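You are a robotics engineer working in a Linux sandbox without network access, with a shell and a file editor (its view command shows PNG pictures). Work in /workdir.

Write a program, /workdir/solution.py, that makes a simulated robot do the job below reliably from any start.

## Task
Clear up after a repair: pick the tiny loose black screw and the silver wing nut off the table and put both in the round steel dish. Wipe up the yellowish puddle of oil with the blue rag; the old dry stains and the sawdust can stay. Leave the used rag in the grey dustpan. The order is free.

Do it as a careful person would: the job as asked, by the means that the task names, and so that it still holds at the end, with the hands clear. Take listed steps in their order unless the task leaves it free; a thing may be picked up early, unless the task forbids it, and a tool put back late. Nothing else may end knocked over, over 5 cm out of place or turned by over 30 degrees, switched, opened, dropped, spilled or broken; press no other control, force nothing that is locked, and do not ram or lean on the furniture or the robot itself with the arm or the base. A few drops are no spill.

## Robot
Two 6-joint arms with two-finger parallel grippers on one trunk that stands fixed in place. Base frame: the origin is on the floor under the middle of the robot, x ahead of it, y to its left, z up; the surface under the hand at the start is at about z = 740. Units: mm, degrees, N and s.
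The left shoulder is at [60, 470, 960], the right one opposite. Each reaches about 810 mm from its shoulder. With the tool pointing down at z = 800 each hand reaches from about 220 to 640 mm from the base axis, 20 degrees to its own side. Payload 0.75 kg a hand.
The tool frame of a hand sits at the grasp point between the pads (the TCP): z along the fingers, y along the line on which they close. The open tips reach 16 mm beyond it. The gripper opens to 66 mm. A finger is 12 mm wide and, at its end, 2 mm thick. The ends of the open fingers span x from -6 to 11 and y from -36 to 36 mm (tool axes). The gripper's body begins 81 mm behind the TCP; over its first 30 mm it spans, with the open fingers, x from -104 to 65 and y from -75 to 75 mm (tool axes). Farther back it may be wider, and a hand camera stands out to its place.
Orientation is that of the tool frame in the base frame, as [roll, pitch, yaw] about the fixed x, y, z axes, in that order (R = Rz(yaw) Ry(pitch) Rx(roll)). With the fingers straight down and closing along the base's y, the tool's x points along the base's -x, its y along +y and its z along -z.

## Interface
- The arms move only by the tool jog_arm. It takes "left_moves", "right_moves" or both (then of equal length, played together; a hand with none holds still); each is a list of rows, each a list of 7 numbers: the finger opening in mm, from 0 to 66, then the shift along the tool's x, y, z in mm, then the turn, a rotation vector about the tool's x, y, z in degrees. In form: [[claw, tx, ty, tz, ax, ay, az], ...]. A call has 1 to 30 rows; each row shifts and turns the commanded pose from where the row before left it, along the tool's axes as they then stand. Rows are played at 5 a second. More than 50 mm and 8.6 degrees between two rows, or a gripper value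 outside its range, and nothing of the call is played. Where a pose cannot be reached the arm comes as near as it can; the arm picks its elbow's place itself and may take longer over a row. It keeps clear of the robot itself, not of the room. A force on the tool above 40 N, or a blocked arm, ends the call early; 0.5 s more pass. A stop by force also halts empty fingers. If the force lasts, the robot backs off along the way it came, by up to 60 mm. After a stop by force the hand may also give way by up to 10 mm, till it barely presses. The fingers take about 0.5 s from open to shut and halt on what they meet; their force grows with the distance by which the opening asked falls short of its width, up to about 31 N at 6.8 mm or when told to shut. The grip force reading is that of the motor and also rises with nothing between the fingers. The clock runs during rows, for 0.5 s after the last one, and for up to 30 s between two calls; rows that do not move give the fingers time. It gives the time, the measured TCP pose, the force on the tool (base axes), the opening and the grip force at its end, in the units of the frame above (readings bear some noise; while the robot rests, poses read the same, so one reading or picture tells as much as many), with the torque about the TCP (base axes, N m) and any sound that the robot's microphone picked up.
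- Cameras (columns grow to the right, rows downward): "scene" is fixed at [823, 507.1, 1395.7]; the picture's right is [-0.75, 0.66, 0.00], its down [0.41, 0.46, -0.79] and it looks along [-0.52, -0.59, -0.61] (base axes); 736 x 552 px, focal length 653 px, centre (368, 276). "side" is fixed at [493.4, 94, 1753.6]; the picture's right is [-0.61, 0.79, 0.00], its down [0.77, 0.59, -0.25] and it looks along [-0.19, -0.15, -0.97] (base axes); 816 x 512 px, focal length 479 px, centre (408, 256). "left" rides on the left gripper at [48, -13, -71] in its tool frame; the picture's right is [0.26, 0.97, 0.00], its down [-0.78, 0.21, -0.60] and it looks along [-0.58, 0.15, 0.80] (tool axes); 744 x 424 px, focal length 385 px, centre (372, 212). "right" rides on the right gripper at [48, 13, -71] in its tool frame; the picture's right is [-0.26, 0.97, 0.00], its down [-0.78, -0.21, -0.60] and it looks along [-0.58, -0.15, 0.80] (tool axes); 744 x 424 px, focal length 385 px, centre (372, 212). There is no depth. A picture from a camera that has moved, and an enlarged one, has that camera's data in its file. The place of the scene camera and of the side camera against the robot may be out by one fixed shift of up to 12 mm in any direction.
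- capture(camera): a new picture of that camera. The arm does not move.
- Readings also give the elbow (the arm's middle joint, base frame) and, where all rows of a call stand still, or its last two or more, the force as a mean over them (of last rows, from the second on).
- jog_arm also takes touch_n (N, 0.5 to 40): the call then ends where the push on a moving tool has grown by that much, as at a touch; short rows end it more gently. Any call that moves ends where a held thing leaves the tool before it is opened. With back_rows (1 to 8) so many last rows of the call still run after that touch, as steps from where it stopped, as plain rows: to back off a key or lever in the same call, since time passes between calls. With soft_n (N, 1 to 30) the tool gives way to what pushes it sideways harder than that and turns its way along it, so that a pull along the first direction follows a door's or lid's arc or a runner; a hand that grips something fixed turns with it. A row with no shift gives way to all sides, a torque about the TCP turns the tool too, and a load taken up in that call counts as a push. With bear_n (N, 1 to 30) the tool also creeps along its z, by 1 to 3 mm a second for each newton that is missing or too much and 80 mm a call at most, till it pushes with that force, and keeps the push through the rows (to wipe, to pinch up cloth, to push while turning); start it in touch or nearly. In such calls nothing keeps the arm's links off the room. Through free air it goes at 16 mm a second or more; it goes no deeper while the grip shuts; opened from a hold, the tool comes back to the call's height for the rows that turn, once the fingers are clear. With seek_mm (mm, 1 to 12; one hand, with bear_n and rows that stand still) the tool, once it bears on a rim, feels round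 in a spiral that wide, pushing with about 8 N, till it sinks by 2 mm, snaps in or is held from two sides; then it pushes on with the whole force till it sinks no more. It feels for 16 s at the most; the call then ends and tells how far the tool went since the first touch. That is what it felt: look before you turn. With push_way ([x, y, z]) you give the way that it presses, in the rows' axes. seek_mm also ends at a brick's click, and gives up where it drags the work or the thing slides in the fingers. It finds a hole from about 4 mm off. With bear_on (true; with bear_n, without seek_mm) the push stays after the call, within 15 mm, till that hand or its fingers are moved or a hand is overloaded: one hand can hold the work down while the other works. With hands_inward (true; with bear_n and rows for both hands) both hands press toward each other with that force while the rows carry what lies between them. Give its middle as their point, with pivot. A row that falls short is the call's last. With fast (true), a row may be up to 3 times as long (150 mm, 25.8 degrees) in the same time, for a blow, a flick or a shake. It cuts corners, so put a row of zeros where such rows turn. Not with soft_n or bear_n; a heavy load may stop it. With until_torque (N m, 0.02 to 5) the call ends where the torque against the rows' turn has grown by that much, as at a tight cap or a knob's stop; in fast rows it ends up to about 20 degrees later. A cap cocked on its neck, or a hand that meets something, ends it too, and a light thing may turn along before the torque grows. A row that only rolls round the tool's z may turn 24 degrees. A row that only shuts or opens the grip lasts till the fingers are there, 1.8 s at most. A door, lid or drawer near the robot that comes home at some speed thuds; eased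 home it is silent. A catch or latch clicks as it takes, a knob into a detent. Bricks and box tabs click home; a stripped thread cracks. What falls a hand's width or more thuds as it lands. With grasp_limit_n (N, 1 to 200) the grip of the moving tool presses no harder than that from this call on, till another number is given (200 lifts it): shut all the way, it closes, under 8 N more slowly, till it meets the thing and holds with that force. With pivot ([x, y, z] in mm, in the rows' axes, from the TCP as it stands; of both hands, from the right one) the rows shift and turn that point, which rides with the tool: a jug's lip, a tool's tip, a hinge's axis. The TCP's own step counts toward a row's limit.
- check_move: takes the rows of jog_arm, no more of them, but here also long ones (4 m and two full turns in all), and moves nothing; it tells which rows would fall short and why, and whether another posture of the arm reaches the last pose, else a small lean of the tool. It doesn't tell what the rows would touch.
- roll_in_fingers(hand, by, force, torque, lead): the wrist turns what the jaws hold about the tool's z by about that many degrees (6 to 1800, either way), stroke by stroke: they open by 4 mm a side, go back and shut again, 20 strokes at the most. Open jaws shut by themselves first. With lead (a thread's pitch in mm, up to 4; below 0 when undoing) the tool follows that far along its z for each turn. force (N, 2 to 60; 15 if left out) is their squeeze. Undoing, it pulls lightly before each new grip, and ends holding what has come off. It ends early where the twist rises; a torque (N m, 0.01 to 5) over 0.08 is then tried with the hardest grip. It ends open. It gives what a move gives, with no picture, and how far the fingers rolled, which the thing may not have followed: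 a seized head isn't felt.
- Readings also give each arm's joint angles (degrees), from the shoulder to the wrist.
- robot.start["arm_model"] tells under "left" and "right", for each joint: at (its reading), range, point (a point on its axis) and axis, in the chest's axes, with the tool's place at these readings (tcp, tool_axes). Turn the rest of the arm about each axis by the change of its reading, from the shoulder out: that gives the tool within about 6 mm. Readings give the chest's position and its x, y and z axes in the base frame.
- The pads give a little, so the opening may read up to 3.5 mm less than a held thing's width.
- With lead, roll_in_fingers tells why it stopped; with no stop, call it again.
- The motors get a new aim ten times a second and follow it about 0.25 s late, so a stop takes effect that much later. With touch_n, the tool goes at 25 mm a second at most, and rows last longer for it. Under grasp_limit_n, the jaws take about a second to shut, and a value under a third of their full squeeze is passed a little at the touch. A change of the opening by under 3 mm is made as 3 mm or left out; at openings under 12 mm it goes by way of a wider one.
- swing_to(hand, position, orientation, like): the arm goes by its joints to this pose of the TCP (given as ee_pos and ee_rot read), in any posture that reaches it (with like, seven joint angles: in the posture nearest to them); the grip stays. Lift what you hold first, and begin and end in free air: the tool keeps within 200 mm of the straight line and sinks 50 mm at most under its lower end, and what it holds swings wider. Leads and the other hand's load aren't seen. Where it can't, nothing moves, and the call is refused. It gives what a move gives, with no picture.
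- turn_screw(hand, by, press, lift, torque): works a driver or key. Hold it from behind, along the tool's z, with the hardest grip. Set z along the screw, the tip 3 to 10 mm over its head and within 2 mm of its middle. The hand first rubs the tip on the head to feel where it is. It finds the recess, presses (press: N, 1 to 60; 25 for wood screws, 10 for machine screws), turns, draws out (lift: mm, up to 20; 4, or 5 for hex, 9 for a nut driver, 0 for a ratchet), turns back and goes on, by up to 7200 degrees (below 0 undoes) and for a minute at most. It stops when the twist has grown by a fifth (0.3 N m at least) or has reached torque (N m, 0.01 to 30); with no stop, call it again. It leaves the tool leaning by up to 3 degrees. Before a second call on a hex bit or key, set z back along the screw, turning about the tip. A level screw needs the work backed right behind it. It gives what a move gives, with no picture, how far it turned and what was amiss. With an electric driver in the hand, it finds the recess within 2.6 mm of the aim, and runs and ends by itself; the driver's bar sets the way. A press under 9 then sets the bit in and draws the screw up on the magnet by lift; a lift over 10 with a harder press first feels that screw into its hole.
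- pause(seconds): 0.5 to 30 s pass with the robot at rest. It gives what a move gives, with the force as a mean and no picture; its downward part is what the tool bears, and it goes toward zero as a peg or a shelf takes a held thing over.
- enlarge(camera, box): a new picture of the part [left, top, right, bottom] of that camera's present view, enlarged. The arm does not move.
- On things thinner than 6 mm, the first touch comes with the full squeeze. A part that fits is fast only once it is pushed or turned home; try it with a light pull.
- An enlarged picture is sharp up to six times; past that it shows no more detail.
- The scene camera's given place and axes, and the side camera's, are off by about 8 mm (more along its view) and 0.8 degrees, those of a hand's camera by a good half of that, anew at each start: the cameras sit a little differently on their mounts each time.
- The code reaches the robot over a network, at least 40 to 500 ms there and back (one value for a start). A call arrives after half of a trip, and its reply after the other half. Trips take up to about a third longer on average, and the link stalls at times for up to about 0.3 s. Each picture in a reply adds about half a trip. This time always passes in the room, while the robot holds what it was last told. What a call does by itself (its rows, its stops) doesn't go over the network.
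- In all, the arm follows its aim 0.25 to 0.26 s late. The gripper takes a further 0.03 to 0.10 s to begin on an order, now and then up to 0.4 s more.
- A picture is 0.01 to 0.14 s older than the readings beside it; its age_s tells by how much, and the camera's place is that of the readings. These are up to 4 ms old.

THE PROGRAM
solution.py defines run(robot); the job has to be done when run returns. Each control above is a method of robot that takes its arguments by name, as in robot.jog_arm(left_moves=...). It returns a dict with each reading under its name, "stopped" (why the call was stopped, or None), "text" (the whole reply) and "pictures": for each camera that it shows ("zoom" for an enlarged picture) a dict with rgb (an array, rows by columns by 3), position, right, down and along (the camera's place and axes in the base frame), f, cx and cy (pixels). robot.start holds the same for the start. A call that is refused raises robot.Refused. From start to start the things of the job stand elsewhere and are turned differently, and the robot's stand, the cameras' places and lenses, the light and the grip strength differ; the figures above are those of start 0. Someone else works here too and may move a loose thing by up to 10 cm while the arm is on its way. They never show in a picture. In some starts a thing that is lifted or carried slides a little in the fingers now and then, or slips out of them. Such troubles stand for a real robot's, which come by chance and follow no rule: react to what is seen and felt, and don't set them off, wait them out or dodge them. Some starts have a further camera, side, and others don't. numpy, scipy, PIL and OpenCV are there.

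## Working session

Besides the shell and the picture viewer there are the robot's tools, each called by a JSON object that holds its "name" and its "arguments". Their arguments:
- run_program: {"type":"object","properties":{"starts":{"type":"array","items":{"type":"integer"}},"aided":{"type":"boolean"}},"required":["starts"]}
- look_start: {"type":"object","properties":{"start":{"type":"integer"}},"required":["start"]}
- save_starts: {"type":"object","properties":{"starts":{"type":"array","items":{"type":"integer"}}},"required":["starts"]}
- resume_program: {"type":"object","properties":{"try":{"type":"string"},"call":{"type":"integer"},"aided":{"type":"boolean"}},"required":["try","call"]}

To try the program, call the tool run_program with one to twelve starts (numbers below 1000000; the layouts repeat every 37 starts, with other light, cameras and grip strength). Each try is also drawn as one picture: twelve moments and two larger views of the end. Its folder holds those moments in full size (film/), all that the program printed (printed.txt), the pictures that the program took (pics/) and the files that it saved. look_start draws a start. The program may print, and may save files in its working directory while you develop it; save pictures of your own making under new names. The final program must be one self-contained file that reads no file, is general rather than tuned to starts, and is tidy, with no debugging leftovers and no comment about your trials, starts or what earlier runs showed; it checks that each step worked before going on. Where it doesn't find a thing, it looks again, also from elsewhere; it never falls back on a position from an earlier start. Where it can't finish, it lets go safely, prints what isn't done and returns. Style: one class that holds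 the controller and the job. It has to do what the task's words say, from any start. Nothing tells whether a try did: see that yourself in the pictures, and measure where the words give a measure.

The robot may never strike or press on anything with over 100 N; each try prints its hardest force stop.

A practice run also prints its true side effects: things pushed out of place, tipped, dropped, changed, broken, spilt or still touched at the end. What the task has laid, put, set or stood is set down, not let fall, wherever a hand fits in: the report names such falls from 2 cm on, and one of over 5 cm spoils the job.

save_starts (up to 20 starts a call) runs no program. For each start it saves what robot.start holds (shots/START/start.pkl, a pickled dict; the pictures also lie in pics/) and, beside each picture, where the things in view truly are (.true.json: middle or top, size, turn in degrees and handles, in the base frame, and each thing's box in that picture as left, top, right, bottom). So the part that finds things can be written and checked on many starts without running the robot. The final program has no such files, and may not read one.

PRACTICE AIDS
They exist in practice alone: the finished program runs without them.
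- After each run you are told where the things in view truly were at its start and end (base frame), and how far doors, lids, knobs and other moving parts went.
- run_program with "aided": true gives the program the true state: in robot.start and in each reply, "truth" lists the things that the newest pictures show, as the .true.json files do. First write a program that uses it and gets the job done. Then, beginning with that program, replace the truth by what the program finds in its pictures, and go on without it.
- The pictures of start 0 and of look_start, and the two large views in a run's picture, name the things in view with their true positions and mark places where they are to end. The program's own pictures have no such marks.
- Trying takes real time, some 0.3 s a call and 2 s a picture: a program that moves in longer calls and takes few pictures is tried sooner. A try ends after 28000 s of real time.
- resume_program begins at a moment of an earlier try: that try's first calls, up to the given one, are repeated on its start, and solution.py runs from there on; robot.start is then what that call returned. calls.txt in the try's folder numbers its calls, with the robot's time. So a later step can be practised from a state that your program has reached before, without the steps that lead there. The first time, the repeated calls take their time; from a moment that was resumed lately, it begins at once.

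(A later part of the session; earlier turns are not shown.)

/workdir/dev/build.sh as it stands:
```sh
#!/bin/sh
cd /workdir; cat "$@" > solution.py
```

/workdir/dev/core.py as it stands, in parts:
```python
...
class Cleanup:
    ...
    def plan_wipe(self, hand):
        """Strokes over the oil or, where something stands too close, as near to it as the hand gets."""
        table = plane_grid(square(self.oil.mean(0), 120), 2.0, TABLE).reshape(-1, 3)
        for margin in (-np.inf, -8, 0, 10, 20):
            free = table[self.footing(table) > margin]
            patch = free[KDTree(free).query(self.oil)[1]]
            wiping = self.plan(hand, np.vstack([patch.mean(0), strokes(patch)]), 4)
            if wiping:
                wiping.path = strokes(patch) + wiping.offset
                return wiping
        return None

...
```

```bash
cd /workdir; sed -i 's/for margin in (-np.inf, -8, 0, 10, 20):/for margin in (-12, -6, 0, 10, 20):/' dev/core.py; grep -n "for margin" dev/core.py; cat dev/exp_resume.py; echo ------; cat dev/devcls.py; echo -----; cat dev/t_w.py; echo ----; cat dev/pickstarts.py; cat dev/noside.py; cat dev/slip.py
```

```text
1095:        for margin in (-12, -6, 0, 10, 20):

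_run=run
def run(robot):
    st=dict(robot.start); print(sorted(st))
    st.setdefault('arm_model',{'left': {'at': [54.1, 27.71, 0.0, 68.39, 0.07, 84.8, 53.99], 'range': [[-175.0, 175.0], [-104.0, 70.0], [0.0, 0.0], [2.0, 178.0], [-175.0, 175.0], [-105.0, 126.0], [-175.0, 175.0]], 'point': [[60.0, 470.0, -48.1], [60.0, 470.0, 0.0], [60.0, 470.0, 0.0], [172.7, 314.3, 237.9], [289.4, 153.2, 216.6], [347.7, 72.7, 206.0], [346.6, 73.9, 101.3]], 'axis': [[0.0, 0.0, -1.0], [0.81, 0.5864, 0.0], [0.0, 0.0, 0.0], [0.81, 0.5864, 0.0], [-0.5831, 0.8054, 0.1063], [0.8099, 0.5865, -0.0012], [0.0102, -0.012, 0.9999]], 'slides': [False, False, False, False, False, False, False], 'tcp': [345.7, 75.1, 6.3], 'tool_axes': [[-1.0, 0.0008, 0.0094], [0.001, 0.9999, 0.012], [-0.0094, 0.012, -0.9999]]}, 'right': {'at': [28.74, 2.07, 0.0, 100.09, 0.09, 78.54, 28.61], 'range': [[-175.0, 175.0], [-104.0, 70.0], [0.0, 0.0], [2.0, 178.0], [-175.0, 175.0], [-105.0, 126.0], [-175.0, 175.0]], 'point': [[60.0, -470.0, -48.0], [60.0, -470.0, 0.0], [60.0, -470.0, 0.0], [121.7, -436.2, 297.7], [293.1, -342.2, 255.5], [378.8, -295.2, 234.5], [377.6, -295.6, 129.7]], 'axis': [[0.0, 0.0, 1.0], [-0.4809, 0.8768, 0.0], [0.0, 0.0, 0.0], [-0.4809, 0.8768, 0.0], [0.8571, 0.4701, -0.2106], [-0.4806, 0.877, 0.0016], [-0.0114, -0.0045, -0.9999]], 'slides': [False, False, False, False, False, False, False], 'tcp': [376.6, -296.0, 34.8], 'tool_axes': [[-0.9999, -0.0011, 0.0107], [-0.0011, 1.0, -0.0045], [-0.0106, -0.0045, -0.9999]]}}); st.setdefault('chest position',[0.1, 0.0, 960.0]); st['pictures']=dict.fromkeys(('scene','side','left','right'))
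    class R:
        start=st; Refused=robot.Refused
        def __getattr__(s,k): return getattr(robot,k)
    _run(R())
_survey=Dev.survey
def survey(s):
    _survey(s); s.puddle=s.oil=np.array([[338.0, 10.0, 740.0], [338.0, 12.0, 740.0], [338.0, 14.0, 740.0], [338.0, 16.0, 740.0], [340.0, 4.0, 740.0], [340.0, 6.0, 740.0], [340.0, 8.0, 740.0], [340.0, 10.0, 740.0], [340.0, 12.0, 740.0], [340.0, 14.0, 740.0], [340.0, 16.0, 740.0], [340.0, 18.0, 740.0], [340.0, 20.0, 740.0], [342.0, -2.0, 740.0], [342.0, 0.0, 740.0], [342.0, 2.0, 740.0], [342.0, 4.0, 740.0], [342.0, 6.0, 740.0], [342.0, 8.0, 740.0], [342.0, 10.0, 740.0], [342.0, 12.0, 740.0], [342.0, 14.0, 740.0], [342.0, 16.0, 740.0], [342.0, 18.0, 740.0], [342.0, 20.0, 740.0], [342.0, 22.0, 740.0], [344.0, -8.0, 740.0], [344.0, -6.0, 740.0], [344.0, -4.0, 740.0], [344.0, -2.0, 740.0], [344.0, 0.0, 740.0], [344.0, 2.0, 740.0], [344.0, 4.0, 740.0], [344.0, 6.0, 740.0], [344.0, 8.0, 740.0], [344.0, 10.0, 740.0], [344.0, 12.0, 740.0], [344.0, 14.0, 740.0], [344.0, 16.0, 740.0], [344.0, 18.0, 740.0], [344.0, 20.0, 740.0], [344.0, 22.0, 740.0], [344.0, 24.0, 740.0], [346.0, -12.0, 740.0], [346.0, -10.0, 740.0], [346.0, -8.0, 740.0], [346.0, -6.0, 740.0], [346.0, -4.0, 740.0], [346.0, -2.0, 740.0], [346.0, 0.0, 740.0], [346.0, 2.0, 740.0], [346.0, 4.0, 740.0], [346.0, 6.0, 740.0], [346.0, 8.0, 740.0], [346.0, 10.0, 740.0], [346.0, 12.0, 740.0], [346.0, 14.0, 740.0], [346.0, 16.0, 740.0], [346.0, 18.0, 740.0], [346.0, 20.0, 740.0], [346.0, 22.0, 740.0], [346.0, 24.0, 740.0], [346.0, 26.0, 740.0], [348.0, -16.0, 740.0], [348.0, -14.0, 740.0], [348.0, -12.0, 740.0], [348.0, -10.0, 740.0], [348.0, -8.0, 740.0], [348.0, -6.0, 740.0], [348.0, -4.0, 740.0], [348.0, -2.0, 740.0], [348.0, 0.0, 740.0], [348.0, 2.0, 740.0], [348.0, 4.0,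 740.0], [348.0, 6.0, 740.0], [348.0, 8.0, 740.0], [348.0, 10.0, 740.0], [348.0, 12.0, 740.0], [348.0, 14.0, 740.0], [348.0, 16.0, 740.0], [348.0, 18.0, 740.0], [348.0, 20.0, 740.0], [348.0, 22.0, 740.0], [348.0, 24.0, 740.0], [348.0, 26.0, 740.0], [350.0, -20.0, 740.0], [350.0, -18.0, 740.0], [350.0, -16.0, 740.0], [350.0, -14.0, 740.0], [350.0, -12.0, 740.0], [350.0, -10.0, 740.0], [350.0, -8.0, 740.0], [350.0, -6.0, 740.0], [350.0, -4.0, 740.0], [350.0, -2.0, 740.0], [350.0, 0.0, 740.0], [350.0, 2.0, 740.0], [350.0, 4.0, 740.0], [350.0, 6.0, 740.0], [350.0, 8.0, 740.0], [350.0, 10.0, 740.0], [350.0, 12.0, 740.0], [350.0, 14.0, 740.0], [350.0, 16.0, 740.0], [350.0, 18.0, 740.0], [350.0, 20.0, 740.0], [350.0, 22.0, 740.0], [350.0, 24.0, 740.0], [350.0, 26.0, 740.0], [350.0, 28.0, 740.0], [352.0, -24.0, 740.0], [352.0, -22.0, 740.0], [352.0, -20.0, 740.0], [352.0, -18.0, 740.0], [352.0, -16.0, 740.0], [352.0, -14.0, 740.0], [352.0, -12.0, 740.0], [352.0, -10.0, 740.0], [352.0, -8.0, 740.0], [352.0, -6.0, 740.0], [352.0, -4.0, 740.0], [352.0, -2.0, 740.0], [352.0, 0.0, 740.0], [352.0, 2.0, 740.0], [352.0, 4.0, 740.0], [352.0, 6.0, 740.0], [352.0, 8.0, 740.0], [352.0, 10.0, 740.0], [352.0, 12.0, 740.0], [352.0, 14.0, 740.0], [352.0, 16.0, 740.0], [352.0, 18.0, 740.0], [352.0, 20.0, 740.0], [352.0, 22.0, 740.0], [352.0, 24.0, 740.0], [352.0, 26.0, 740.0], [352.0, 28.0, 740.0], [352.0, 30.0, 740.0], [354.0, -28.0, 740.0], [354.0, -26.0, 740.0], [354.0, -24.0, 740.0], [354.0, -22.0, 740.0], [354.0, -20.0, 740.0], [354.0, -18.0, 740.0], [354.0, -16.0, 740.0], [354.0, -14.0, 740.0], [354.0, -12.0, 740.0], [354.0, -10.0, 740.0], [354.0, -8.0, 740.0], [354.0, -6.0, 740.0], [354.0, -4.0, 740.0], [354.0, -2.0, 740.0], [354.0, 0.0, 740.0], [354.0, 2.0, 740.0], [354.0, 4.0, 740.0], [354.0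, 6.0, 740.0], [354.0, 8.0, 740.0], [354.0, 10.0, 740.0], [354.0, 12.0, 740.0], [354.0, 14.0, 740.0], [354.0, 16.0, 740.0], [354.0, 18.0, 740.0], [354.0, 20.0, 740.0], [354.0, 22.0, 740.0], [354.0, 24.0, 740.0], [354.0, 26.0, 740.0], [354.0, 28.0, 740.0], [354.0, 30.0, 740.0], [356.0, -32.0, 740.0], [356.0, -30.0, 740.0], [356.0, -28.0, 740.0], [356.0, -26.0, 740.0], [356.0, -24.0, 740.0], [356.0, -22.0, 740.0], [356.0, -20.0, 740.0], [356.0, -18.0, 740.0], [356.0, -16.0, 740.0], [356.0, -14.0, 740.0], [356.0, -12.0, 740.0], [356.0, -10.0, 740.0], [356.0, -8.0, 740.0], [356.0, -6.0, 740.0], [356.0, -4.0, 740.0], [356.0, -2.0, 740.0], [356.0, 0.0, 740.0], [356.0, 2.0, 740.0], [356.0, 4.0, 740.0], [356.0, 6.0, 740.0], [356.0, 8.0, 740.0], [356.0, 10.0, 740.0], [356.0, 12.0, 740.0], [356.0, 14.0, 740.0], [356.0, 16.0, 740.0], [356.0, 18.0, 740.0], [356.0, 20.0, 740.0], [356.0, 22.0, 740.0], [356.0, 24.0, 740.0], [356.0, 26.0, 740.0], [356.0, 28.0, 740.0], [356.0, 30.0, 740.0], [356.0, 32.0, 740.0], [358.0, -34.0, 740.0], [358.0, -32.0, 740.0], [358.0, -30.0, 740.0], [358.0, -28.0, 740.0], [358.0, -26.0, 740.0], [358.0, -24.0, 740.0], [358.0, -22.0, 740.0], [358.0, -20.0, 740.0], [358.0, -18.0, 740.0], [358.0, -16.0, 740.0], [358.0, -14.0, 740.0], [358.0, -12.0, 740.0], [358.0, -10.0, 740.0], [358.0, -8.0, 740.0], [358.0, -6.0, 740.0], [358.0, -4.0, 740.0], [358.0, -2.0, 740.0], [358.0, 0.0, 740.0], [358.0, 2.0, 740.0], [358.0, 4.0, 740.0], [358.0, 6.0, 740.0], [358.0, 8.0, 740.0], [358.0, 10.0, 740.0], [358.0, 12.0, 740.0], [358.0, 14.0, 740.0], [358.0, 16.0, 740.0], [358.0, 18.0, 740.0], [358.0, 20.0, 740.0], [358.0, 22.0, 740.0], [358.0, 24.0, 740.0], [358.0, 26.0, 740.0], [358.0, 28.0, 740.0], [358.0, 30.0, 740.0], [358.0, 32.0, 740.0], [360.0, -36.0, 740.0], [360.0, -34.0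, 740.0], [360.0, -32.0, 740.0], [360.0, -30.0, 740.0], [360.0, -28.0, 740.0], [360.0, -26.0, 740.0], [360.0, -24.0, 740.0], [360.0, -22.0, 740.0], [360.0, -20.0, 740.0], [360.0, -18.0, 740.0], [360.0, -16.0, 740.0], [360.0, -14.0, 740.0], [360.0, -12.0, 740.0], [360.0, -10.0, 740.0], [360.0, -8.0, 740.0], [360.0, -6.0, 740.0], [360.0, -4.0, 740.0], [360.0, -2.0, 740.0], [360.0, 0.0, 740.0], [360.0, 2.0, 740.0], [360.0, 4.0, 740.0], [360.0, 6.0, 740.0], [360.0, 8.0, 740.0], [360.0, 10.0, 740.0], [360.0, 12.0, 740.0], [360.0, 14.0, 740.0], [360.0, 16.0, 740.0], [360.0, 18.0, 740.0], [360.0, 20.0, 740.0], [360.0, 22.0, 740.0], [360.0, 24.0, 740.0], [360.0, 26.0, 740.0], [360.0, 28.0, 740.0], [360.0, 30.0, 740.0], [360.0, 32.0, 740.0], [360.0, 34.0, 740.0], [362.0, -38.0, 740.0], [362.0, -36.0, 740.0], [362.0, -34.0, 740.0], [362.0, -32.0, 740.0], [362.0, -30.0, 740.0], [362.0, -28.0, 740.0], [362.0, -26.0, 740.0], [362.0, -24.0, 740.0], [362.0, -22.0, 740.0], [362.0, -20.0, 740.0], [362.0, -18.0, 740.0], [362.0, -16.0, 740.0], [362.0, -14.0, 740.0], [362.0, -12.0, 740.0], [362.0, -10.0, 740.0], [362.0, -8.0, 740.0], [362.0, -6.0, 740.0], [362.0, -4.0, 740.0], [362.0, -2.0, 740.0], [362.0, 0.0, 740.0], [362.0, 2.0, 740.0], [362.0, 4.0, 740.0], [362.0, 6.0, 740.0], [362.0, 8.0, 740.0], [362.0, 10.0, 740.0], [362.0, 12.0, 740.0], [362.0, 14.0, 740.0], [362.0, 16.0, 740.0], [362.0, 18.0, 740.0], [362.0, 20.0, 740.0], [362.0, 22.0, 740.0], [362.0, 24.0, 740.0], [362.0, 26.0, 740.0], [362.0, 28.0, 740.0], [362.0, 30.0, 740.0], [362.0, 32.0, 740.0], [362.0, 34.0, 740.0], [364.0, -40.0, 740.0], [364.0, -38.0, 740.0], [364.0, -36.0, 740.0], [364.0, -34.0, 740.0], [364.0, -32.0, 740.0], [364.0, -30.0, 740.0], [364.0, -28.0, 740.0], [364.0, -26.0, 740.0], [364.0, -24.0, 740.0], [364.0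, -22.0, 740.0], [364.0, -20.0, 740.0], [364.0, -18.0, 740.0], [364.0, -16.0, 740.0], [364.0, -14.0, 740.0], [364.0, -12.0, 740.0], [364.0, -10.0, 740.0], [364.0, -8.0, 740.0], [364.0, -6.0, 740.0], [364.0, -4.0, 740.0], [364.0, -2.0, 740.0], [364.0, 0.0, 740.0], [364.0, 2.0, 740.0], [364.0, 4.0, 740.0], [364.0, 6.0, 740.0], [364.0, 8.0, 740.0], [364.0, 10.0, 740.0], [364.0, 12.0, 740.0], [364.0, 14.0, 740.0], [364.0, 16.0, 740.0], [364.0, 18.0, 740.0], [364.0, 20.0, 740.0], [364.0, 22.0, 740.0], [364.0, 24.0, 740.0], [364.0, 26.0, 740.0], [364.0, 28.0, 740.0], [364.0, 30.0, 740.0], [364.0, 32.0, 740.0], [364.0, 34.0, 740.0], [366.0, -40.0, 740.0], [366.0, -38.0, 740.0], [366.0, -36.0, 740.0], [366.0, -34.0, 740.0], [366.0, -32.0, 740.0], [366.0, -30.0, 740.0], [366.0, -28.0, 740.0], [366.0, -26.0, 740.0], [366.0, -24.0, 740.0], [366.0, -22.0, 740.0], [366.0, -20.0, 740.0], [366.0, -18.0, 740.0], [366.0, -16.0, 740.0], [366.0, -14.0, 740.0], [366.0, -12.0, 740.0], [366.0, -10.0, 740.0], [366.0, -8.0, 740.0], [366.0, -6.0, 740.0], [366.0, -4.0, 740.0], [366.0, -2.0, 740.0], [366.0, 0.0, 740.0], [366.0, 2.0, 740.0], [366.0, 4.0, 740.0], [366.0, 6.0, 740.0], [366.0, 8.0, 740.0], [366.0, 10.0, 740.0], [366.0, 12.0, 740.0], [366.0, 14.0, 740.0], [366.0, 16.0, 740.0], [366.0, 18.0, 740.0], [366.0, 20.0, 740.0], [366.0, 22.0, 740.0], [366.0, 24.0, 740.0], [366.0, 26.0, 740.0], [366.0, 28.0, 740.0], [366.0, 30.0, 740.0], [366.0, 32.0, 740.0], [366.0, 34.0, 740.0], [366.0, 36.0, 740.0], [368.0, -40.0, 740.0], [368.0, -38.0, 740.0], [368.0, -36.0, 740.0], [368.0, -34.0, 740.0], [368.0, -32.0, 740.0], [368.0, -30.0, 740.0], [368.0, -28.0, 740.0], [368.0, -26.0, 740.0], [368.0, -24.0, 740.0], [368.0, -22.0, 740.0], [368.0, -20.0, 740.0], [368.0, -18.0, 740.0], [368.0, -16.0, 740.0],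 [368.0, -14.0, 740.0], [368.0, -12.0, 740.0], [368.0, -10.0, 740.0], [368.0, -8.0, 740.0], [368.0, -6.0, 740.0], [368.0, -4.0, 740.0], [368.0, -2.0, 740.0], [368.0, 0.0, 740.0], [368.0, 2.0, 740.0], [368.0, 4.0, 740.0], [368.0, 6.0, 740.0], [368.0, 8.0, 740.0], [368.0, 10.0, 740.0], [368.0, 12.0, 740.0], [368.0, 14.0, 740.0], [368.0, 16.0, 740.0], [368.0, 18.0, 740.0], [368.0, 20.0, 740.0], [368.0, 22.0, 740.0], [368.0, 24.0, 740.0], [368.0, 26.0, 740.0], [368.0, 28.0, 740.0], [368.0, 30.0, 740.0], [368.0, 32.0, 740.0], [368.0, 34.0, 740.0], [368.0, 36.0, 740.0], [370.0, -42.0, 740.0], [370.0, -40.0, 740.0], [370.0, -38.0, 740.0], [370.0, -36.0, 740.0], [370.0, -34.0, 740.0], [370.0, -32.0, 740.0], [370.0, -30.0, 740.0], [370.0, -28.0, 740.0], [370.0, -26.0, 740.0], [370.0, -24.0, 740.0], [370.0, -22.0, 740.0], [370.0, -20.0, 740.0], [370.0, -18.0, 740.0], [370.0, -16.0, 740.0], [370.0, -14.0, 740.0], [370.0, -12.0, 740.0], [370.0, -10.0, 740.0], [370.0, -8.0, 740.0], [370.0, -6.0, 740.0], [370.0, -4.0, 740.0], [370.0, -2.0, 740.0], [370.0, 0.0, 740.0], [370.0, 2.0, 740.0], [370.0, 4.0, 740.0], [370.0, 6.0, 740.0], [370.0, 8.0, 740.0], [370.0, 10.0, 740.0], [370.0, 12.0, 740.0], [370.0, 14.0, 740.0], [370.0, 16.0, 740.0], [370.0, 18.0, 740.0], [370.0, 20.0, 740.0], [370.0, 22.0, 740.0], [370.0, 24.0, 740.0], [370.0, 26.0, 740.0], [370.0, 28.0, 740.0], [370.0, 30.0, 740.0], [370.0, 32.0, 740.0], [370.0, 34.0, 740.0], [370.0, 36.0, 740.0], [372.0, -42.0, 740.0], [372.0, -40.0, 740.0], [372.0, -38.0, 740.0], [372.0, -36.0, 740.0], [372.0, -34.0, 740.0], [372.0, -32.0, 740.0], [372.0, -30.0, 740.0], [372.0, -28.0, 740.0], [372.0, -26.0, 740.0], [372.0, -24.0, 740.0], [372.0, -22.0, 740.0], [372.0, -20.0, 740.0], [372.0, -18.0, 740.0], [372.0, -16.0, 740.0], [372.0, -14.0, 740.0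], [372.0, -12.0, 740.0], [372.0, -10.0, 740.0], [372.0, -8.0, 740.0], [372.0, -6.0, 740.0], [372.0, -4.0, 740.0], [372.0, -2.0, 740.0], [372.0, 0.0, 740.0], [372.0, 2.0, 740.0], [372.0, 4.0, 740.0], [372.0, 6.0, 740.0], [372.0, 8.0, 740.0], [372.0, 10.0, 740.0], [372.0, 12.0, 740.0], [372.0, 14.0, 740.0], [372.0, 16.0, 740.0], [372.0, 18.0, 740.0], [372.0, 20.0, 740.0], [372.0, 22.0, 740.0], [372.0, 24.0, 740.0], [372.0, 26.0, 740.0], [372.0, 28.0, 740.0], [372.0, 30.0, 740.0], [372.0, 32.0, 740.0], [372.0, 34.0, 740.0], [372.0, 36.0, 740.0], [374.0, -42.0, 740.0], [374.0, -40.0, 740.0], [374.0, -38.0, 740.0], [374.0, -36.0, 740.0], [374.0, -34.0, 740.0], [374.0, -32.0, 740.0], [374.0, -30.0, 740.0], [374.0, -28.0, 740.0], [374.0, -26.0, 740.0], [374.0, -24.0, 740.0], [374.0, -22.0, 740.0], [374.0, -20.0, 740.0], [374.0, -18.0, 740.0], [374.0, -16.0, 740.0], [374.0, -14.0, 740.0], [374.0, -12.0, 740.0], [374.0, -10.0, 740.0], [374.0, -8.0, 740.0], [374.0, -6.0, 740.0], [374.0, -4.0, 740.0], [374.0, -2.0, 740.0], [374.0, 0.0, 740.0], [374.0, 2.0, 740.0], [374.0, 4.0, 740.0], [374.0, 6.0, 740.0], [374.0, 8.0, 740.0], [374.0, 10.0, 740.0], [374.0, 12.0, 740.0], [374.0, 14.0, 740.0], [374.0, 16.0, 740.0], [374.0, 18.0, 740.0], [374.0, 20.0, 740.0], [374.0, 22.0, 740.0], [374.0, 24.0, 740.0], [374.0, 26.0, 740.0], [374.0, 28.0, 740.0], [374.0, 30.0, 740.0], [374.0, 32.0, 740.0], [374.0, 34.0, 740.0], [374.0, 36.0, 740.0], [376.0, -44.0, 740.0], [376.0, -42.0, 740.0], [376.0, -40.0, 740.0], [376.0, -38.0, 740.0], [376.0, -36.0, 740.0], [376.0, -34.0, 740.0], [376.0, -32.0, 740.0], [376.0, -30.0, 740.0], [376.0, -28.0, 740.0], [376.0, -26.0, 740.0], [376.0, -24.0, 740.0], [376.0, -22.0, 740.0], [376.0, -20.0, 740.0], [376.0, -18.0, 740.0], [376.0, -16.0, 740.0], [376.0, -14.0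, 740.0], [376.0, -12.0, 740.0], [376.0, -10.0, 740.0], [376.0, -8.0, 740.0], [376.0, -6.0, 740.0], [376.0, -4.0, 740.0], [376.0, -2.0, 740.0], [376.0, 0.0, 740.0], [376.0, 2.0, 740.0], [376.0, 4.0, 740.0], [376.0, 6.0, 740.0], [376.0, 8.0, 740.0], [376.0, 10.0, 740.0], [376.0, 12.0, 740.0], [376.0, 14.0, 740.0], [376.0, 16.0, 740.0], [376.0, 18.0, 740.0], [376.0, 20.0, 740.0], [376.0, 22.0, 740.0], [376.0, 24.0, 740.0], [376.0, 26.0, 740.0], [376.0, 28.0, 740.0], [376.0, 30.0, 740.0], [376.0, 32.0, 740.0], [376.0, 34.0, 740.0], [376.0, 36.0, 740.0], [378.0, -44.0, 740.0], [378.0, -42.0, 740.0], [378.0, -40.0, 740.0], [378.0, -38.0, 740.0], [378.0, -36.0, 740.0], [378.0, -34.0, 740.0], [378.0, -32.0, 740.0], [378.0, -30.0, 740.0], [378.0, -28.0, 740.0], [378.0, -26.0, 740.0], [378.0, -24.0, 740.0], [378.0, -22.0, 740.0], [378.0, -20.0, 740.0], [378.0, -18.0, 740.0], [378.0, -16.0, 740.0], [378.0, -14.0, 740.0], [378.0, -12.0, 740.0], [378.0, -10.0, 740.0], [378.0, -8.0, 740.0], [378.0, -6.0, 740.0], [378.0, -4.0, 740.0], [378.0, -2.0, 740.0], [378.0, 0.0, 740.0], [378.0, 2.0, 740.0], [378.0, 4.0, 740.0], [378.0, 6.0, 740.0], [378.0, 8.0, 740.0], [378.0, 10.0, 740.0], [378.0, 12.0, 740.0], [378.0, 14.0, 740.0], [378.0, 16.0, 740.0], [378.0, 18.0, 740.0], [378.0, 20.0, 740.0], [378.0, 22.0, 740.0], [378.0, 24.0, 740.0], [378.0, 26.0, 740.0], [378.0, 28.0, 740.0], [378.0, 30.0, 740.0], [378.0, 32.0, 740.0], [378.0, 34.0, 740.0], [378.0, 36.0, 740.0], [380.0, -44.0, 740.0], [380.0, -42.0, 740.0], [380.0, -40.0, 740.0], [380.0, -38.0, 740.0], [380.0, -36.0, 740.0], [380.0, -34.0, 740.0], [380.0, -32.0, 740.0], [380.0, -30.0, 740.0], [380.0, -28.0, 740.0], [380.0, -26.0, 740.0], [380.0, -24.0, 740.0], [380.0, -22.0, 740.0], [380.0, -20.0, 740.0], [380.0, -18.0, 740.0], [380.0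, -16.0, 740.0], [380.0, -14.0, 740.0], [380.0, -12.0, 740.0], [380.0, -10.0, 740.0], [380.0, -8.0, 740.0], [380.0, -6.0, 740.0], [380.0, -4.0, 740.0], [380.0, -2.0, 740.0], [380.0, 0.0, 740.0], [380.0, 2.0, 740.0], [380.0, 4.0, 740.0], [380.0, 6.0, 740.0], [380.0, 8.0, 740.0], [380.0, 10.0, 740.0], [380.0, 12.0, 740.0], [380.0, 14.0, 740.0], [380.0, 16.0, 740.0], [380.0, 18.0, 740.0], [380.0, 20.0, 740.0], [380.0, 22.0, 740.0], [380.0, 24.0, 740.0], [380.0, 26.0, 740.0], [380.0, 28.0, 740.0], [380.0, 30.0, 740.0], [380.0, 32.0, 740.0], [380.0, 34.0, 740.0], [382.0, -44.0, 740.0], [382.0, -42.0, 740.0], [382.0, -40.0, 740.0], [382.0, -38.0, 740.0], [382.0, -36.0, 740.0], [382.0, -34.0, 740.0], [382.0, -32.0, 740.0], [382.0, -30.0, 740.0], [382.0, -28.0, 740.0], [382.0, -26.0, 740.0], [382.0, -24.0, 740.0], [382.0, -22.0, 740.0], [382.0, -20.0, 740.0], [382.0, -18.0, 740.0], [382.0, -16.0, 740.0], [382.0, -14.0, 740.0], [382.0, -12.0, 740.0], [382.0, -10.0, 740.0], [382.0, -8.0, 740.0], [382.0, -6.0, 740.0], [382.0, -4.0, 740.0], [382.0, -2.0, 740.0], [382.0, 0.0, 740.0], [382.0, 2.0, 740.0], [382.0, 4.0, 740.0], [382.0, 6.0, 740.0], [382.0, 8.0, 740.0], [382.0, 10.0, 740.0], [382.0, 12.0, 740.0], [382.0, 14.0, 740.0], [382.0, 16.0, 740.0], [382.0, 18.0, 740.0], [382.0, 20.0, 740.0], [382.0, 22.0, 740.0], [382.0, 24.0, 740.0], [382.0, 26.0, 740.0], [382.0, 28.0, 740.0], [382.0, 30.0, 740.0], [382.0, 32.0, 740.0], [382.0, 34.0, 740.0], [384.0, -44.0, 740.0], [384.0, -42.0, 740.0], [384.0, -40.0, 740.0], [384.0, -38.0, 740.0], [384.0, -36.0, 740.0], [384.0, -34.0, 740.0], [384.0, -32.0, 740.0], [384.0, -30.0, 740.0], [384.0, -28.0, 740.0], [384.0, -26.0, 740.0], [384.0, -24.0, 740.0], [384.0, -22.0, 740.0], [384.0, -20.0, 740.0], [384.0, -18.0, 740.0], [384.0, -16.0, 740.0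], [384.0, -14.0, 740.0], [384.0, -12.0, 740.0], [384.0, -10.0, 740.0], [384.0, -8.0, 740.0], [384.0, -6.0, 740.0], [384.0, -4.0, 740.0], [384.0, -2.0, 740.0], [384.0, 0.0, 740.0], [384.0, 2.0, 740.0], [384.0, 4.0, 740.0], [384.0, 6.0, 740.0], [384.0, 8.0, 740.0], [384.0, 10.0, 740.0], [384.0, 12.0, 740.0], [384.0, 14.0, 740.0], [384.0, 16.0, 740.0], [384.0, 18.0, 740.0], [384.0, 20.0, 740.0], [384.0, 22.0, 740.0], [384.0, 24.0, 740.0], [384.0, 26.0, 740.0], [384.0, 28.0, 740.0], [384.0, 30.0, 740.0], [384.0, 32.0, 740.0], [386.0, -44.0, 740.0], [386.0, -42.0, 740.0], [386.0, -40.0, 740.0], [386.0, -38.0, 740.0], [386.0, -36.0, 740.0], [386.0, -34.0, 740.0], [386.0, -32.0, 740.0], [386.0, -30.0, 740.0], [386.0, -28.0, 740.0], [386.0, -26.0, 740.0], [386.0, -24.0, 740.0], [386.0, -22.0, 740.0], [386.0, -20.0, 740.0], [386.0, -18.0, 740.0], [386.0, -16.0, 740.0], [386.0, -14.0, 740.0], [386.0, -12.0, 740.0], [386.0, -10.0, 740.0], [386.0, -8.0, 740.0], [386.0, -6.0, 740.0], [386.0, -4.0, 740.0], [386.0, -2.0, 740.0], [386.0, 0.0, 740.0], [386.0, 2.0, 740.0], [386.0, 4.0, 740.0], [386.0, 6.0, 740.0], [386.0, 8.0, 740.0], [386.0, 10.0, 740.0], [386.0, 12.0, 740.0], [386.0, 14.0, 740.0], [386.0, 16.0, 740.0], [386.0, 18.0, 740.0], [386.0, 20.0, 740.0], [386.0, 22.0, 740.0], [386.0, 24.0, 740.0], [386.0, 26.0, 740.0], [386.0, 28.0, 740.0], [386.0, 30.0, 740.0], [388.0, -42.0, 740.0], [388.0, -40.0, 740.0], [388.0, -38.0, 740.0], [388.0, -36.0, 740.0], [388.0, -34.0, 740.0], [388.0, -32.0, 740.0], [388.0, -30.0, 740.0], [388.0, -28.0, 740.0], [388.0, -26.0, 740.0], [388.0, -24.0, 740.0], [388.0, -22.0, 740.0], [388.0, -20.0, 740.0], [388.0, -18.0, 740.0], [388.0, -16.0, 740.0], [388.0, -14.0, 740.0], [388.0, -12.0, 740.0], [388.0, -10.0, 740.0], [388.0, -8.0, 740.0], [388.0, -6.0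, 740.0], [388.0, -4.0, 740.0], [388.0, -2.0, 740.0], [388.0, 0.0, 740.0], [388.0, 2.0, 740.0], [388.0, 4.0, 740.0], [388.0, 6.0, 740.0], [388.0, 8.0, 740.0], [388.0, 10.0, 740.0], [388.0, 12.0, 740.0], [388.0, 14.0, 740.0], [388.0, 16.0, 740.0], [388.0, 18.0, 740.0], [388.0, 20.0, 740.0], [388.0, 22.0, 740.0], [388.0, 24.0, 740.0], [388.0, 26.0, 740.0], [390.0, -42.0, 740.0], [390.0, -40.0, 740.0], [390.0, -38.0, 740.0], [390.0, -36.0, 740.0], [390.0, -34.0, 740.0], [390.0, -32.0, 740.0], [390.0, -30.0, 740.0], [390.0, -28.0, 740.0], [390.0, -26.0, 740.0], [390.0, -24.0, 740.0], [390.0, -22.0, 740.0], [390.0, -20.0, 740.0], [390.0, -18.0, 740.0], [390.0, -16.0, 740.0], [390.0, -14.0, 740.0], [390.0, -12.0, 740.0], [390.0, -10.0, 740.0], [390.0, -8.0, 740.0], [390.0, -6.0, 740.0], [390.0, -4.0, 740.0], [390.0, -2.0, 740.0], [390.0, 0.0, 740.0], [390.0, 2.0, 740.0], [390.0, 4.0, 740.0], [390.0, 6.0, 740.0], [390.0, 8.0, 740.0], [390.0, 10.0, 740.0], [390.0, 12.0, 740.0], [390.0, 14.0, 740.0], [390.0, 16.0, 740.0], [390.0, 18.0, 740.0], [390.0, 20.0, 740.0], [390.0, 22.0, 740.0], [390.0, 24.0, 740.0], [392.0, -42.0, 740.0], [392.0, -40.0, 740.0], [392.0, -38.0, 740.0], [392.0, -36.0, 740.0], [392.0, -34.0, 740.0], [392.0, -32.0, 740.0], [392.0, -30.0, 740.0], [392.0, -28.0, 740.0], [392.0, -26.0, 740.0], [392.0, -24.0, 740.0], [392.0, -22.0, 740.0], [392.0, -20.0, 740.0], [392.0, -18.0, 740.0], [392.0, -16.0, 740.0], [392.0, -14.0, 740.0], [392.0, -12.0, 740.0], [392.0, -10.0, 740.0], [392.0, -8.0, 740.0], [392.0, -6.0, 740.0], [392.0, -4.0, 740.0], [392.0, -2.0, 740.0], [392.0, 0.0, 740.0], [392.0, 2.0, 740.0], [392.0, 4.0, 740.0], [392.0, 6.0, 740.0], [392.0, 8.0, 740.0], [392.0, 10.0, 740.0], [392.0, 12.0, 740.0], [392.0, 14.0, 740.0], [392.0, 16.0, 740.0], [392.0, 18.0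, 740.0], [392.0, 20.0, 740.0], [394.0, -40.0, 740.0], [394.0, -38.0, 740.0], [394.0, -36.0, 740.0], [394.0, -34.0, 740.0], [394.0, -32.0, 740.0], [394.0, -30.0, 740.0], [394.0, -28.0, 740.0], [394.0, -26.0, 740.0], [394.0, -24.0, 740.0], [394.0, -22.0, 740.0], [394.0, -20.0, 740.0], [394.0, -18.0, 740.0], [394.0, -16.0, 740.0], [394.0, -14.0, 740.0], [394.0, -12.0, 740.0], [394.0, -10.0, 740.0], [394.0, -8.0, 740.0], [394.0, -6.0, 740.0], [394.0, -4.0, 740.0], [394.0, -2.0, 740.0], [394.0, 0.0, 740.0], [394.0, 2.0, 740.0], [394.0, 4.0, 740.0], [394.0, 6.0, 740.0], [394.0, 8.0, 740.0], [394.0, 10.0, 740.0], [394.0, 12.0, 740.0], [394.0, 14.0, 740.0], [396.0, -38.0, 740.0], [396.0, -36.0, 740.0], [396.0, -34.0, 740.0], [396.0, -32.0, 740.0], [396.0, -30.0, 740.0], [396.0, -28.0, 740.0], [396.0, -26.0, 740.0], [396.0, -24.0, 740.0], [396.0, -22.0, 740.0], [396.0, -20.0, 740.0], [396.0, -18.0, 740.0], [396.0, -16.0, 740.0], [396.0, -14.0, 740.0], [396.0, -12.0, 740.0], [396.0, -10.0, 740.0], [396.0, -8.0, 740.0], [398.0, -34.0, 740.0], [398.0, -32.0, 740.0], [398.0, -30.0, 740.0], [398.0, -28.0, 740.0], [398.0, -26.0, 740.0], [398.0, -24.0, 740.0], [398.0, -22.0, 740.0], [398.0, -20.0, 740.0], [398.0, -18.0, 740.0], [400.0, -26.0, 740.0]]); s.laid|=set(PARTS)
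< truncated lines 14-19 >
...w','wing nut':'wing nut','dish':'steel parts dish','dustpan':'dustpan_top','rag':'shop rag'}
class Spy:
    def __init__(s,robot,dev): s._r=robot; s._d=dev; s.start=robot.start; s.Refused=robot.Refused
    def __getattr__(s,k):
        f=getattr(s._r,k)
        def g(**kw):
            r=f(**kw); s._d.note(r)
            if r.get('stopped'): s._d.log('   !!',k,r['stopped'][:110])
            return r
        return g
_fit_shape=fit_shape; _examine=examine
DEV=None; NOSIDE=False
def _rest(name,f): return [L[0].pieces is f.pieces for L in SHAPES[name].lies].index(True)
def _err(name,f):
    tp=DEV.tp(name); return None if tp is None else (f.position-tp)[:2].round(0)
def fit_shape(name,views,seeds,span):
    fs=_fit_shape(name,views,seeds,span); d=DEV
    if not fs or not views or not d or span<9 or (len(views)<5 and name not in PARTS): return fs
    f=fs[0]
    d.log('   fit %s v%d.. n%d -> %s yaw %.0f rest %d score %.2f next %s | err %s'%(name,views[0].id,len(views),f.position.round(0),f.yaw,_rest(name,f),f.score,[round(float(g.score),2) for g in fs[1:] if apart(g.position,f.position)>10],_err(name,f)))
    return fs
def examine(name,views,place,span,like=None):
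    f=_examine(name,views,place,span,like); DEV.log('   ex %s v%d n%d %s -> %.2f r%d yaw %.0f d %s err %s'%(name,views[0].id,len(views),place.round(0),f.score,_rest(name,f),f.yaw,(f.position-place)[:2].round(0),_err(name,f))); return f
class Dev(Cleanup):
    def __init__(s, robot):
        global DEV; DEV=s
        s.f=open('log.txt','w'); s.shots=[]; s.T={}; s.fits=[]; s.tag=''; s.ex=[]
        super().__init__(Spy(robot,s)); s.note(robot.start)
        if NOSIDE: s.fixed.remove('side'); del s.error['side'], s.white['side']
    def note(s,r):
        for t in r.get('truth',[]) or []: s.T[t['name']+('_top' if 'top' in t else '')]=t
    def tp(s,name):
        t=s.T.get(TN[name]); return None if t is None else np.array(t.get('top',t.get('centre')),float)
    def log(s,*a): print(*a,file=s.f,flush=True)
    def look(s,camera,box=None):
        v=super().look(camera,box); v.tag=s.tag; v.id=len(s.shots); v.gap=s.state.get(camera+'_finger_gap'); v.T=dict(s.T); c=copy.copy(v); c.rgb=cv2.imencode('.png',v.rgb.astype(np.uint8))[1]; del c.shade; s.shots.append(c); return v
    def move(s,hand,*poses,**kw):
        ok=super().move(hand,*poses,**kw); p,R=s.pose(hand)
        if getattr(s,'quiet',None) is not None: s.quiet.append((p,s.state[hand+'_contact_force']))
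        elif not ok or p[2]<830: s.log('%5.1f %s -> %s err %s lean %.0f F %s gap %.1f'%(s.state['clock'],hand,poses[-1][0].round(0),(p-poses[-1][0]).round(1),np.degrees(np.arccos(-R[2,2])),s.state[hand+'_contact_force'],s.state[hand+'_finger_gap']), '' if ok else 'FAILED')
        return ok
    def grip(s,hand,gap):
        super().grip(hand,gap); s.log('%5.1f %s grip %s -> %.1f/%.1f %s'%(s.state['clock'],hand,gap,s.state[hand+'_finger_gap'],s.state[hand+'_gripper_force'],s.pose(hand)[0].round(1)))
    def touch_down(s,hand,place,depth,push):
        s.quiet=[]; r=super().touch_down(hand,place,depth,push); q=s.quiet; s.quiet=None
        s.log('%5.1f %s touch %s:'%(s.state['clock'],hand,place.position.round(0)),' '.join('%.1f/%.0fN'%(p[2]-place.position[2],F[2]) for p,F in q),'xy',(s.pose(hand)[0]-place.position)[:2].round(1),'F',s.state[hand+'_contact_force'],'' if r is not None else 'FAILED'); return r
    def straddle(s,g,name):
        p0=s.things[name].position; r=super().straddle(g,name)
        s.log('   %s straddle %s off(seen) %s  off(read) %s'%('' if r else '!!',name,(s.off_centre(g,name)@g.rotation).round(1),(at_height(p0+g.offset-s.pose(g.hand)[0],0)@g.rotation).round(1))); return r
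    def has_moved(s,name):
        r=super().has_moved(name)
        if r: s.log('   MOVED',name,s.things[name].position.round(0),round(s.things[name].score,2),s.tp(name))
        return r
    def detect_oil(s,views):
        super().detect_oil(views); s.log('   oil v%d..'%views[0].id,None if s.oil is None else (len(s.oil),s.oil.mean(0).round(0) if len(s.oil) else ''))
    def detect_rag(s,views,box):
        r=super().detect_rag(views,box); s.log('   rag v%d..'%views[0].id,r and (r.position.round(0),len(r.points)*9,round(float(np.mean(s.in_dustpan(r.points))),2)),s.tp('rag')); return r
    def calibrate(s,views):
        super().calibrate(views)
        s.log('cal')
        for k,v in s.error.items(): s.log(k,v,s.mount.get(k),np.exp(s.white[k]).round(0))
    def attempt(s,step,*a):
        try: step(*a)
        except Exception: s.log(traceback.format_exc()); print('BROKE')
    def still_there(s,name,seen):
        if not seen: s.log('   !! doubt',name,s.things[name].position.round(0),s.tp(name))
        return super().still_there(name,seen)
    def save(s):
        for v in s.shots[:12+len(s.fixed)]: s.correct(v)
        pickle.dump(dict(shots=s.shots,T=s.T,error=s.error,mount=s.mount,fits=s.fits,puddle=s.puddle),open('shots.pkl','wb'))
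def _traced(n):
    f=getattr(Dev,n)
    def g(s,*a,**k):
        s.tag=n; s.log('%5.1f > %s %s'%(s.state['clock'],n,[x for x in a if isinstance(x,str)])); return f(s,*a,**k)
    setattr(Dev,n,g)
for _n in('pick_part','put_in_dish','set_down','park','review','find','pick_rag','wipe','put_in_dustpan','tour'): _traced(_n)
def run(robot):
    np.set_printoptions(precision=2,suppress=True,linewidth=200)
    c=Dev(robot)
    try: job(c)
    except Exception: c.log(traceback.format_exc()); raise
    finally: c.log('cpu %.0f mem %.0f'%(time.process_time(),resource.getrusage(0).ru_maxrss/1024)); c.save()
def job(c): c.work()
-----
import sys,pickle,time; sys.path.insert(0,'/workdir/dev')
from ev1 import *
D=pickle.load(open('runs/024_start289622/shots.pkl','rb')); c=mk(D)
for dx in (445,460,480,420,527):
  c.things['dish']=SimpleNamespace(position=np.array([dx,3,740.]))
  for nm,oil in (('all',D['puddle']),('rest',D['puddle'][(apart(D['puddle'],np.array([384,-2,740]))<4.5)])):
    c.oil=oil
    for h in HANDS:
        t=time.time(); w=c.plan_wipe(h)
        print(dx,nm,h,w and ('lean %.0f'%np.degrees(np.arccos(-w.rotation[2,2])),'cost %.1f'%w.cost,'foot',c.footing(w.path-w.offset).min().round(0),c.footing(w.position-w.offset).round(0)),'%.1fs'%(time.time()-t))
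----
import sys,random
random.seed(int(sys.argv[1])); print([37*random.randrange(30,26000)+int(l) for l in sys.argv[2:]])
import os
NOSIDE=int(os.getcwd().split("start")[-1])%2==1
import random
_ST=int(os.getcwd().split("start")[-1]); _rnd=random.Random(_ST)
_todo={} if _ST in (575865,163986) else {'wing nut':_rnd.randrange(0,3),'screw':_rnd.randrange(0,3),'rag':_rnd.randrange(0,14)}
_jog=Dev.jog; _handling=Dev.handling
def handling(s,hand,name):
    s.cur=name; return _handling(s,hand,name)
def jog(s,hand,rows):
    n=getattr(s,'cur',None)
    if hand==s.busy and s.holds(hand) and n in _todo and len(rows)>2:
        _todo[n]-=1
        if _todo[n]<0:
            del _todo[n]; k=_rnd.randrange(1,len(rows))
            _jog(s,hand,rows[:k]); _jog(s,hand,[[40 if n=='rag' else 20,0,0,0,0,0,0]]*3); _jog(s,hand,[[0,0,0,0,0,0,0]]*2)
            s.log('   !! SLIP',n,s.pose(hand)[0].round(0),s.state[hand+'_finger_gap']); s.synchronise(hand); return False
    return _jog(s,hand,rows)
Dev.jog=jog; Dev.handling=handling
```

```bash
cd /workdir; dev/build.sh dev/core.py dev/devcls.py dev/exp_resume.py; python -c "import ast;ast.parse(open('solution.py').read())"
```

```text
(no output)
```

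{"name": "resume_program", "arguments": {"try": "024_start289622", "call": 171, "aided": true}}

```text
start 289622: the program ran to its end; ended at 447 s after 189 calls; force stops 0; side effects: none; picture: runs/026_start289622/film.png
truly, at the start (base frame, mm): hex socket screw middle [418.0, -169.0, 748.0], turned 120.0 degrees; steel parts dish middle [527.0, 18.0, 761.0], turned -5.0 degrees; wing nut middle [529.0, -108.0, 750.0], turned -59.0 degrees; shop rag middle [647.0, 237.0, 751.0], its own corners [[675.0, 264.0, 741.0], [747.0, 204.0, 741.0], [656.0, 128.0, 765.0], [530.0, 280.0, 741.0]], 54% lying open; dustpan top [329.0, 361.0, 745.0], turned -88.0 degrees; dustpan middle [328.0, 399.0, 772.0], turned -88.0 degrees; lid middle [600.0, 470.0, 899.0], turned -90.0 degrees; paint tin middle [600.0, 470.0, 818.0], turned -90.0 degrees
truly, at the end (base frame, mm): hex socket screw middle [447.0, -19.0, 758.0], turned 164.0 degrees; steel parts dish middle [458.0, -6.0, 761.0], turned 11.0 degrees; wing nut middle [480.0, -15.0, 764.0], turned -114.0 degrees; shop rag middle [320.0, 357.0, 755.0], its own corners [[323.0, 392.0, 744.0], [390.0, 349.0, 746.0], [276.0, 278.0, 749.0], [258.0, 411.0, 745.0]], 27% lying open; dustpan top [329.0, 361.0, 745.0], turned -88.0 degrees; lid middle [600.0, 470.0, 899.0], turned -90.0 degrees; dustpan middle [328.0, 399.0, 772.0], turned -88.0 degrees; paint tin middle [600.0, 470.0, 818.0], turned -90.0 degrees
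truly, parts that move: multimeter dial turns from -60 (shut) to 60 (open) degrees: -60 at the start, -60 to -60 on the way, -60 at the end; degreaser bottle trigger turns from 0 (shut) to 20 (open) degrees: -0 at the start, -0 to -0 on the way, -0 at the end
['arm_model', 'chest axes', 'chest position', 'clock', 'left_contact_force', 'left_ee_pos', 'left_ee_rot', 'left_elbow', 'left_finger_gap', 'left_ft_torque', 'left_gripper_force', 'left_joint angles', 'pictures', "right joints allow a turn about the tool's z of", 'right_contact_force', 'right_ee_pos', 'right_ee_rot', 'right_elbow', 'right_finger_gap', 'right_ft_torque', 'right_gripper_force', 'right_joint angles', 'stopped', 'text', 'truth']
Done.
```

```bash
cd /workdir; grep -E "oil|> |MOVED|!!|rag v|cpu" runs/026_start289622/log.txt | cut -c1-170 | tail -50
```

```text
215.6 > park ['left']
221.2 > park ['right']
225.8 > tour []
239.6 > park ['left']
257.2 > park ['right']
   fit dish v0.. n14 -> [446.   4. 740.] yaw 0 rest 0 score 0.73 next [0.29, 0.21, 0.24] | err [ 2. -2.]
   fit dustpan v0.. n14 -> [330. 360. 740.] yaw 272 rest 0 score 0.47 next [0.33, 0.15] | err [ 1. -1.]
   fit wing nut v0.. n14 -> [466. -10. 754.] yaw 48 rest 0 score 0.54 next [0.3, 0.25, 0.33] | err [ 2. -0.]
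   ex wing nut v14 n4 [466. -10. 754.] -> 0.51 r0 yaw 48 d [0. 0.] err [ 2. -0.]
   fit screw v0.. n14 -> [423.   5. 754.] yaw 235 rest 2 score 0.66 next [0.37, 0.37, 0.35] | err [-1. -4.]
   ex screw v18 n4 [423.   5. 754.] -> 0.58 r2 yaw 235 d [0. 0.] err [-1. -4.]
   rag v0.. (array([634., 234., 750.]), 24318, 0.0) [647. 237. 751.]
   oil v0.. (515, array([360.,  -1., 740.]))
301.9 > pick_rag []
314.0 left -> [629. 236. 821.] err [-1.8 -1.  -0.6] lean 18 F [6.1, -2.7, 5.2] gap 49.9 
317.8 left -> [629. 236. 784.] err [-0.6  0.9 -2.1] lean 18 F [-11.0, 3.7, 4.0] gap 49.9 
320.4 left -> [629. 236. 767.] err [3.  0.2 3.6] lean 18 F [-17.1, 7.4, 5.1] gap 49.9 
329.8 left grip 0 -> 2.9/6.4 [635.1 234.3 761.5]
331.9 > wipe ['left']
353.8 left -> [356.  -4. 804.] err [ 0.5 -2.7 -0.2] lean 48 F [-5.8, 19.1, 6.7] gap 2.9 
359.9 left -> [356.  -4. 764.] err [-1.2 -4.3 -0.1] lean 48 F [-6.4, 18.5, 8.6] gap 2.9 
381.9 left -> [360.  41. 758.] err [ 0.  -2.7  2.2] lean 48 F [4.2, -18.3, -7.9] gap 2.9 
   MOVED dish [460.  -9. 740.] 0.55 [458.  -6. 761.]
   oil v65.. (0, '')
399.8 > put_in_dustpan ['left']
399.8 > set_down ['left', 'rag']
412.1 left -> [327. 361. 824.] err [-0.7  1.3 -1.6] lean 0 F [3.5, -2.5, 7.4] gap 2.9 
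414.6 left -> [327. 361. 784.] err [-0.4 -1.8 -1.6] lean 0 F [4.4, -1.8, 7.0] gap 2.9 
421.6 left grip 50 -> 49.4/0.2 [327.  359.9 770.6]
423.1 left -> [327. 360. 801.] err [ 1.4 -0.2  1.8] lean 0 F [-2.4, 0.6, -12.1] gap 49.7 
423.1 > set_down ['left', 'rag']
423.1 > park ['left']
432.5 > find ['rag']
   rag v84.. (array([321., 350., 750.]), 11601, 1.0) [320. 357. 755.]
   oil v88.. (0, '')
438.3 > review []
441.8 > find ['wing nut']
   ex wing nut v96 n4 [466. -10. 754.] -> 0.46 r0 yaw 63 d [16. -6.] err [ 2. -1.]
441.8 > find ['screw']
   ex screw v100 n4 [423.   5. 754.] -> 0.38 r2 yaw 80 d [ 24. -22.] err [0. 3.]
cpu 50 mem 417
```

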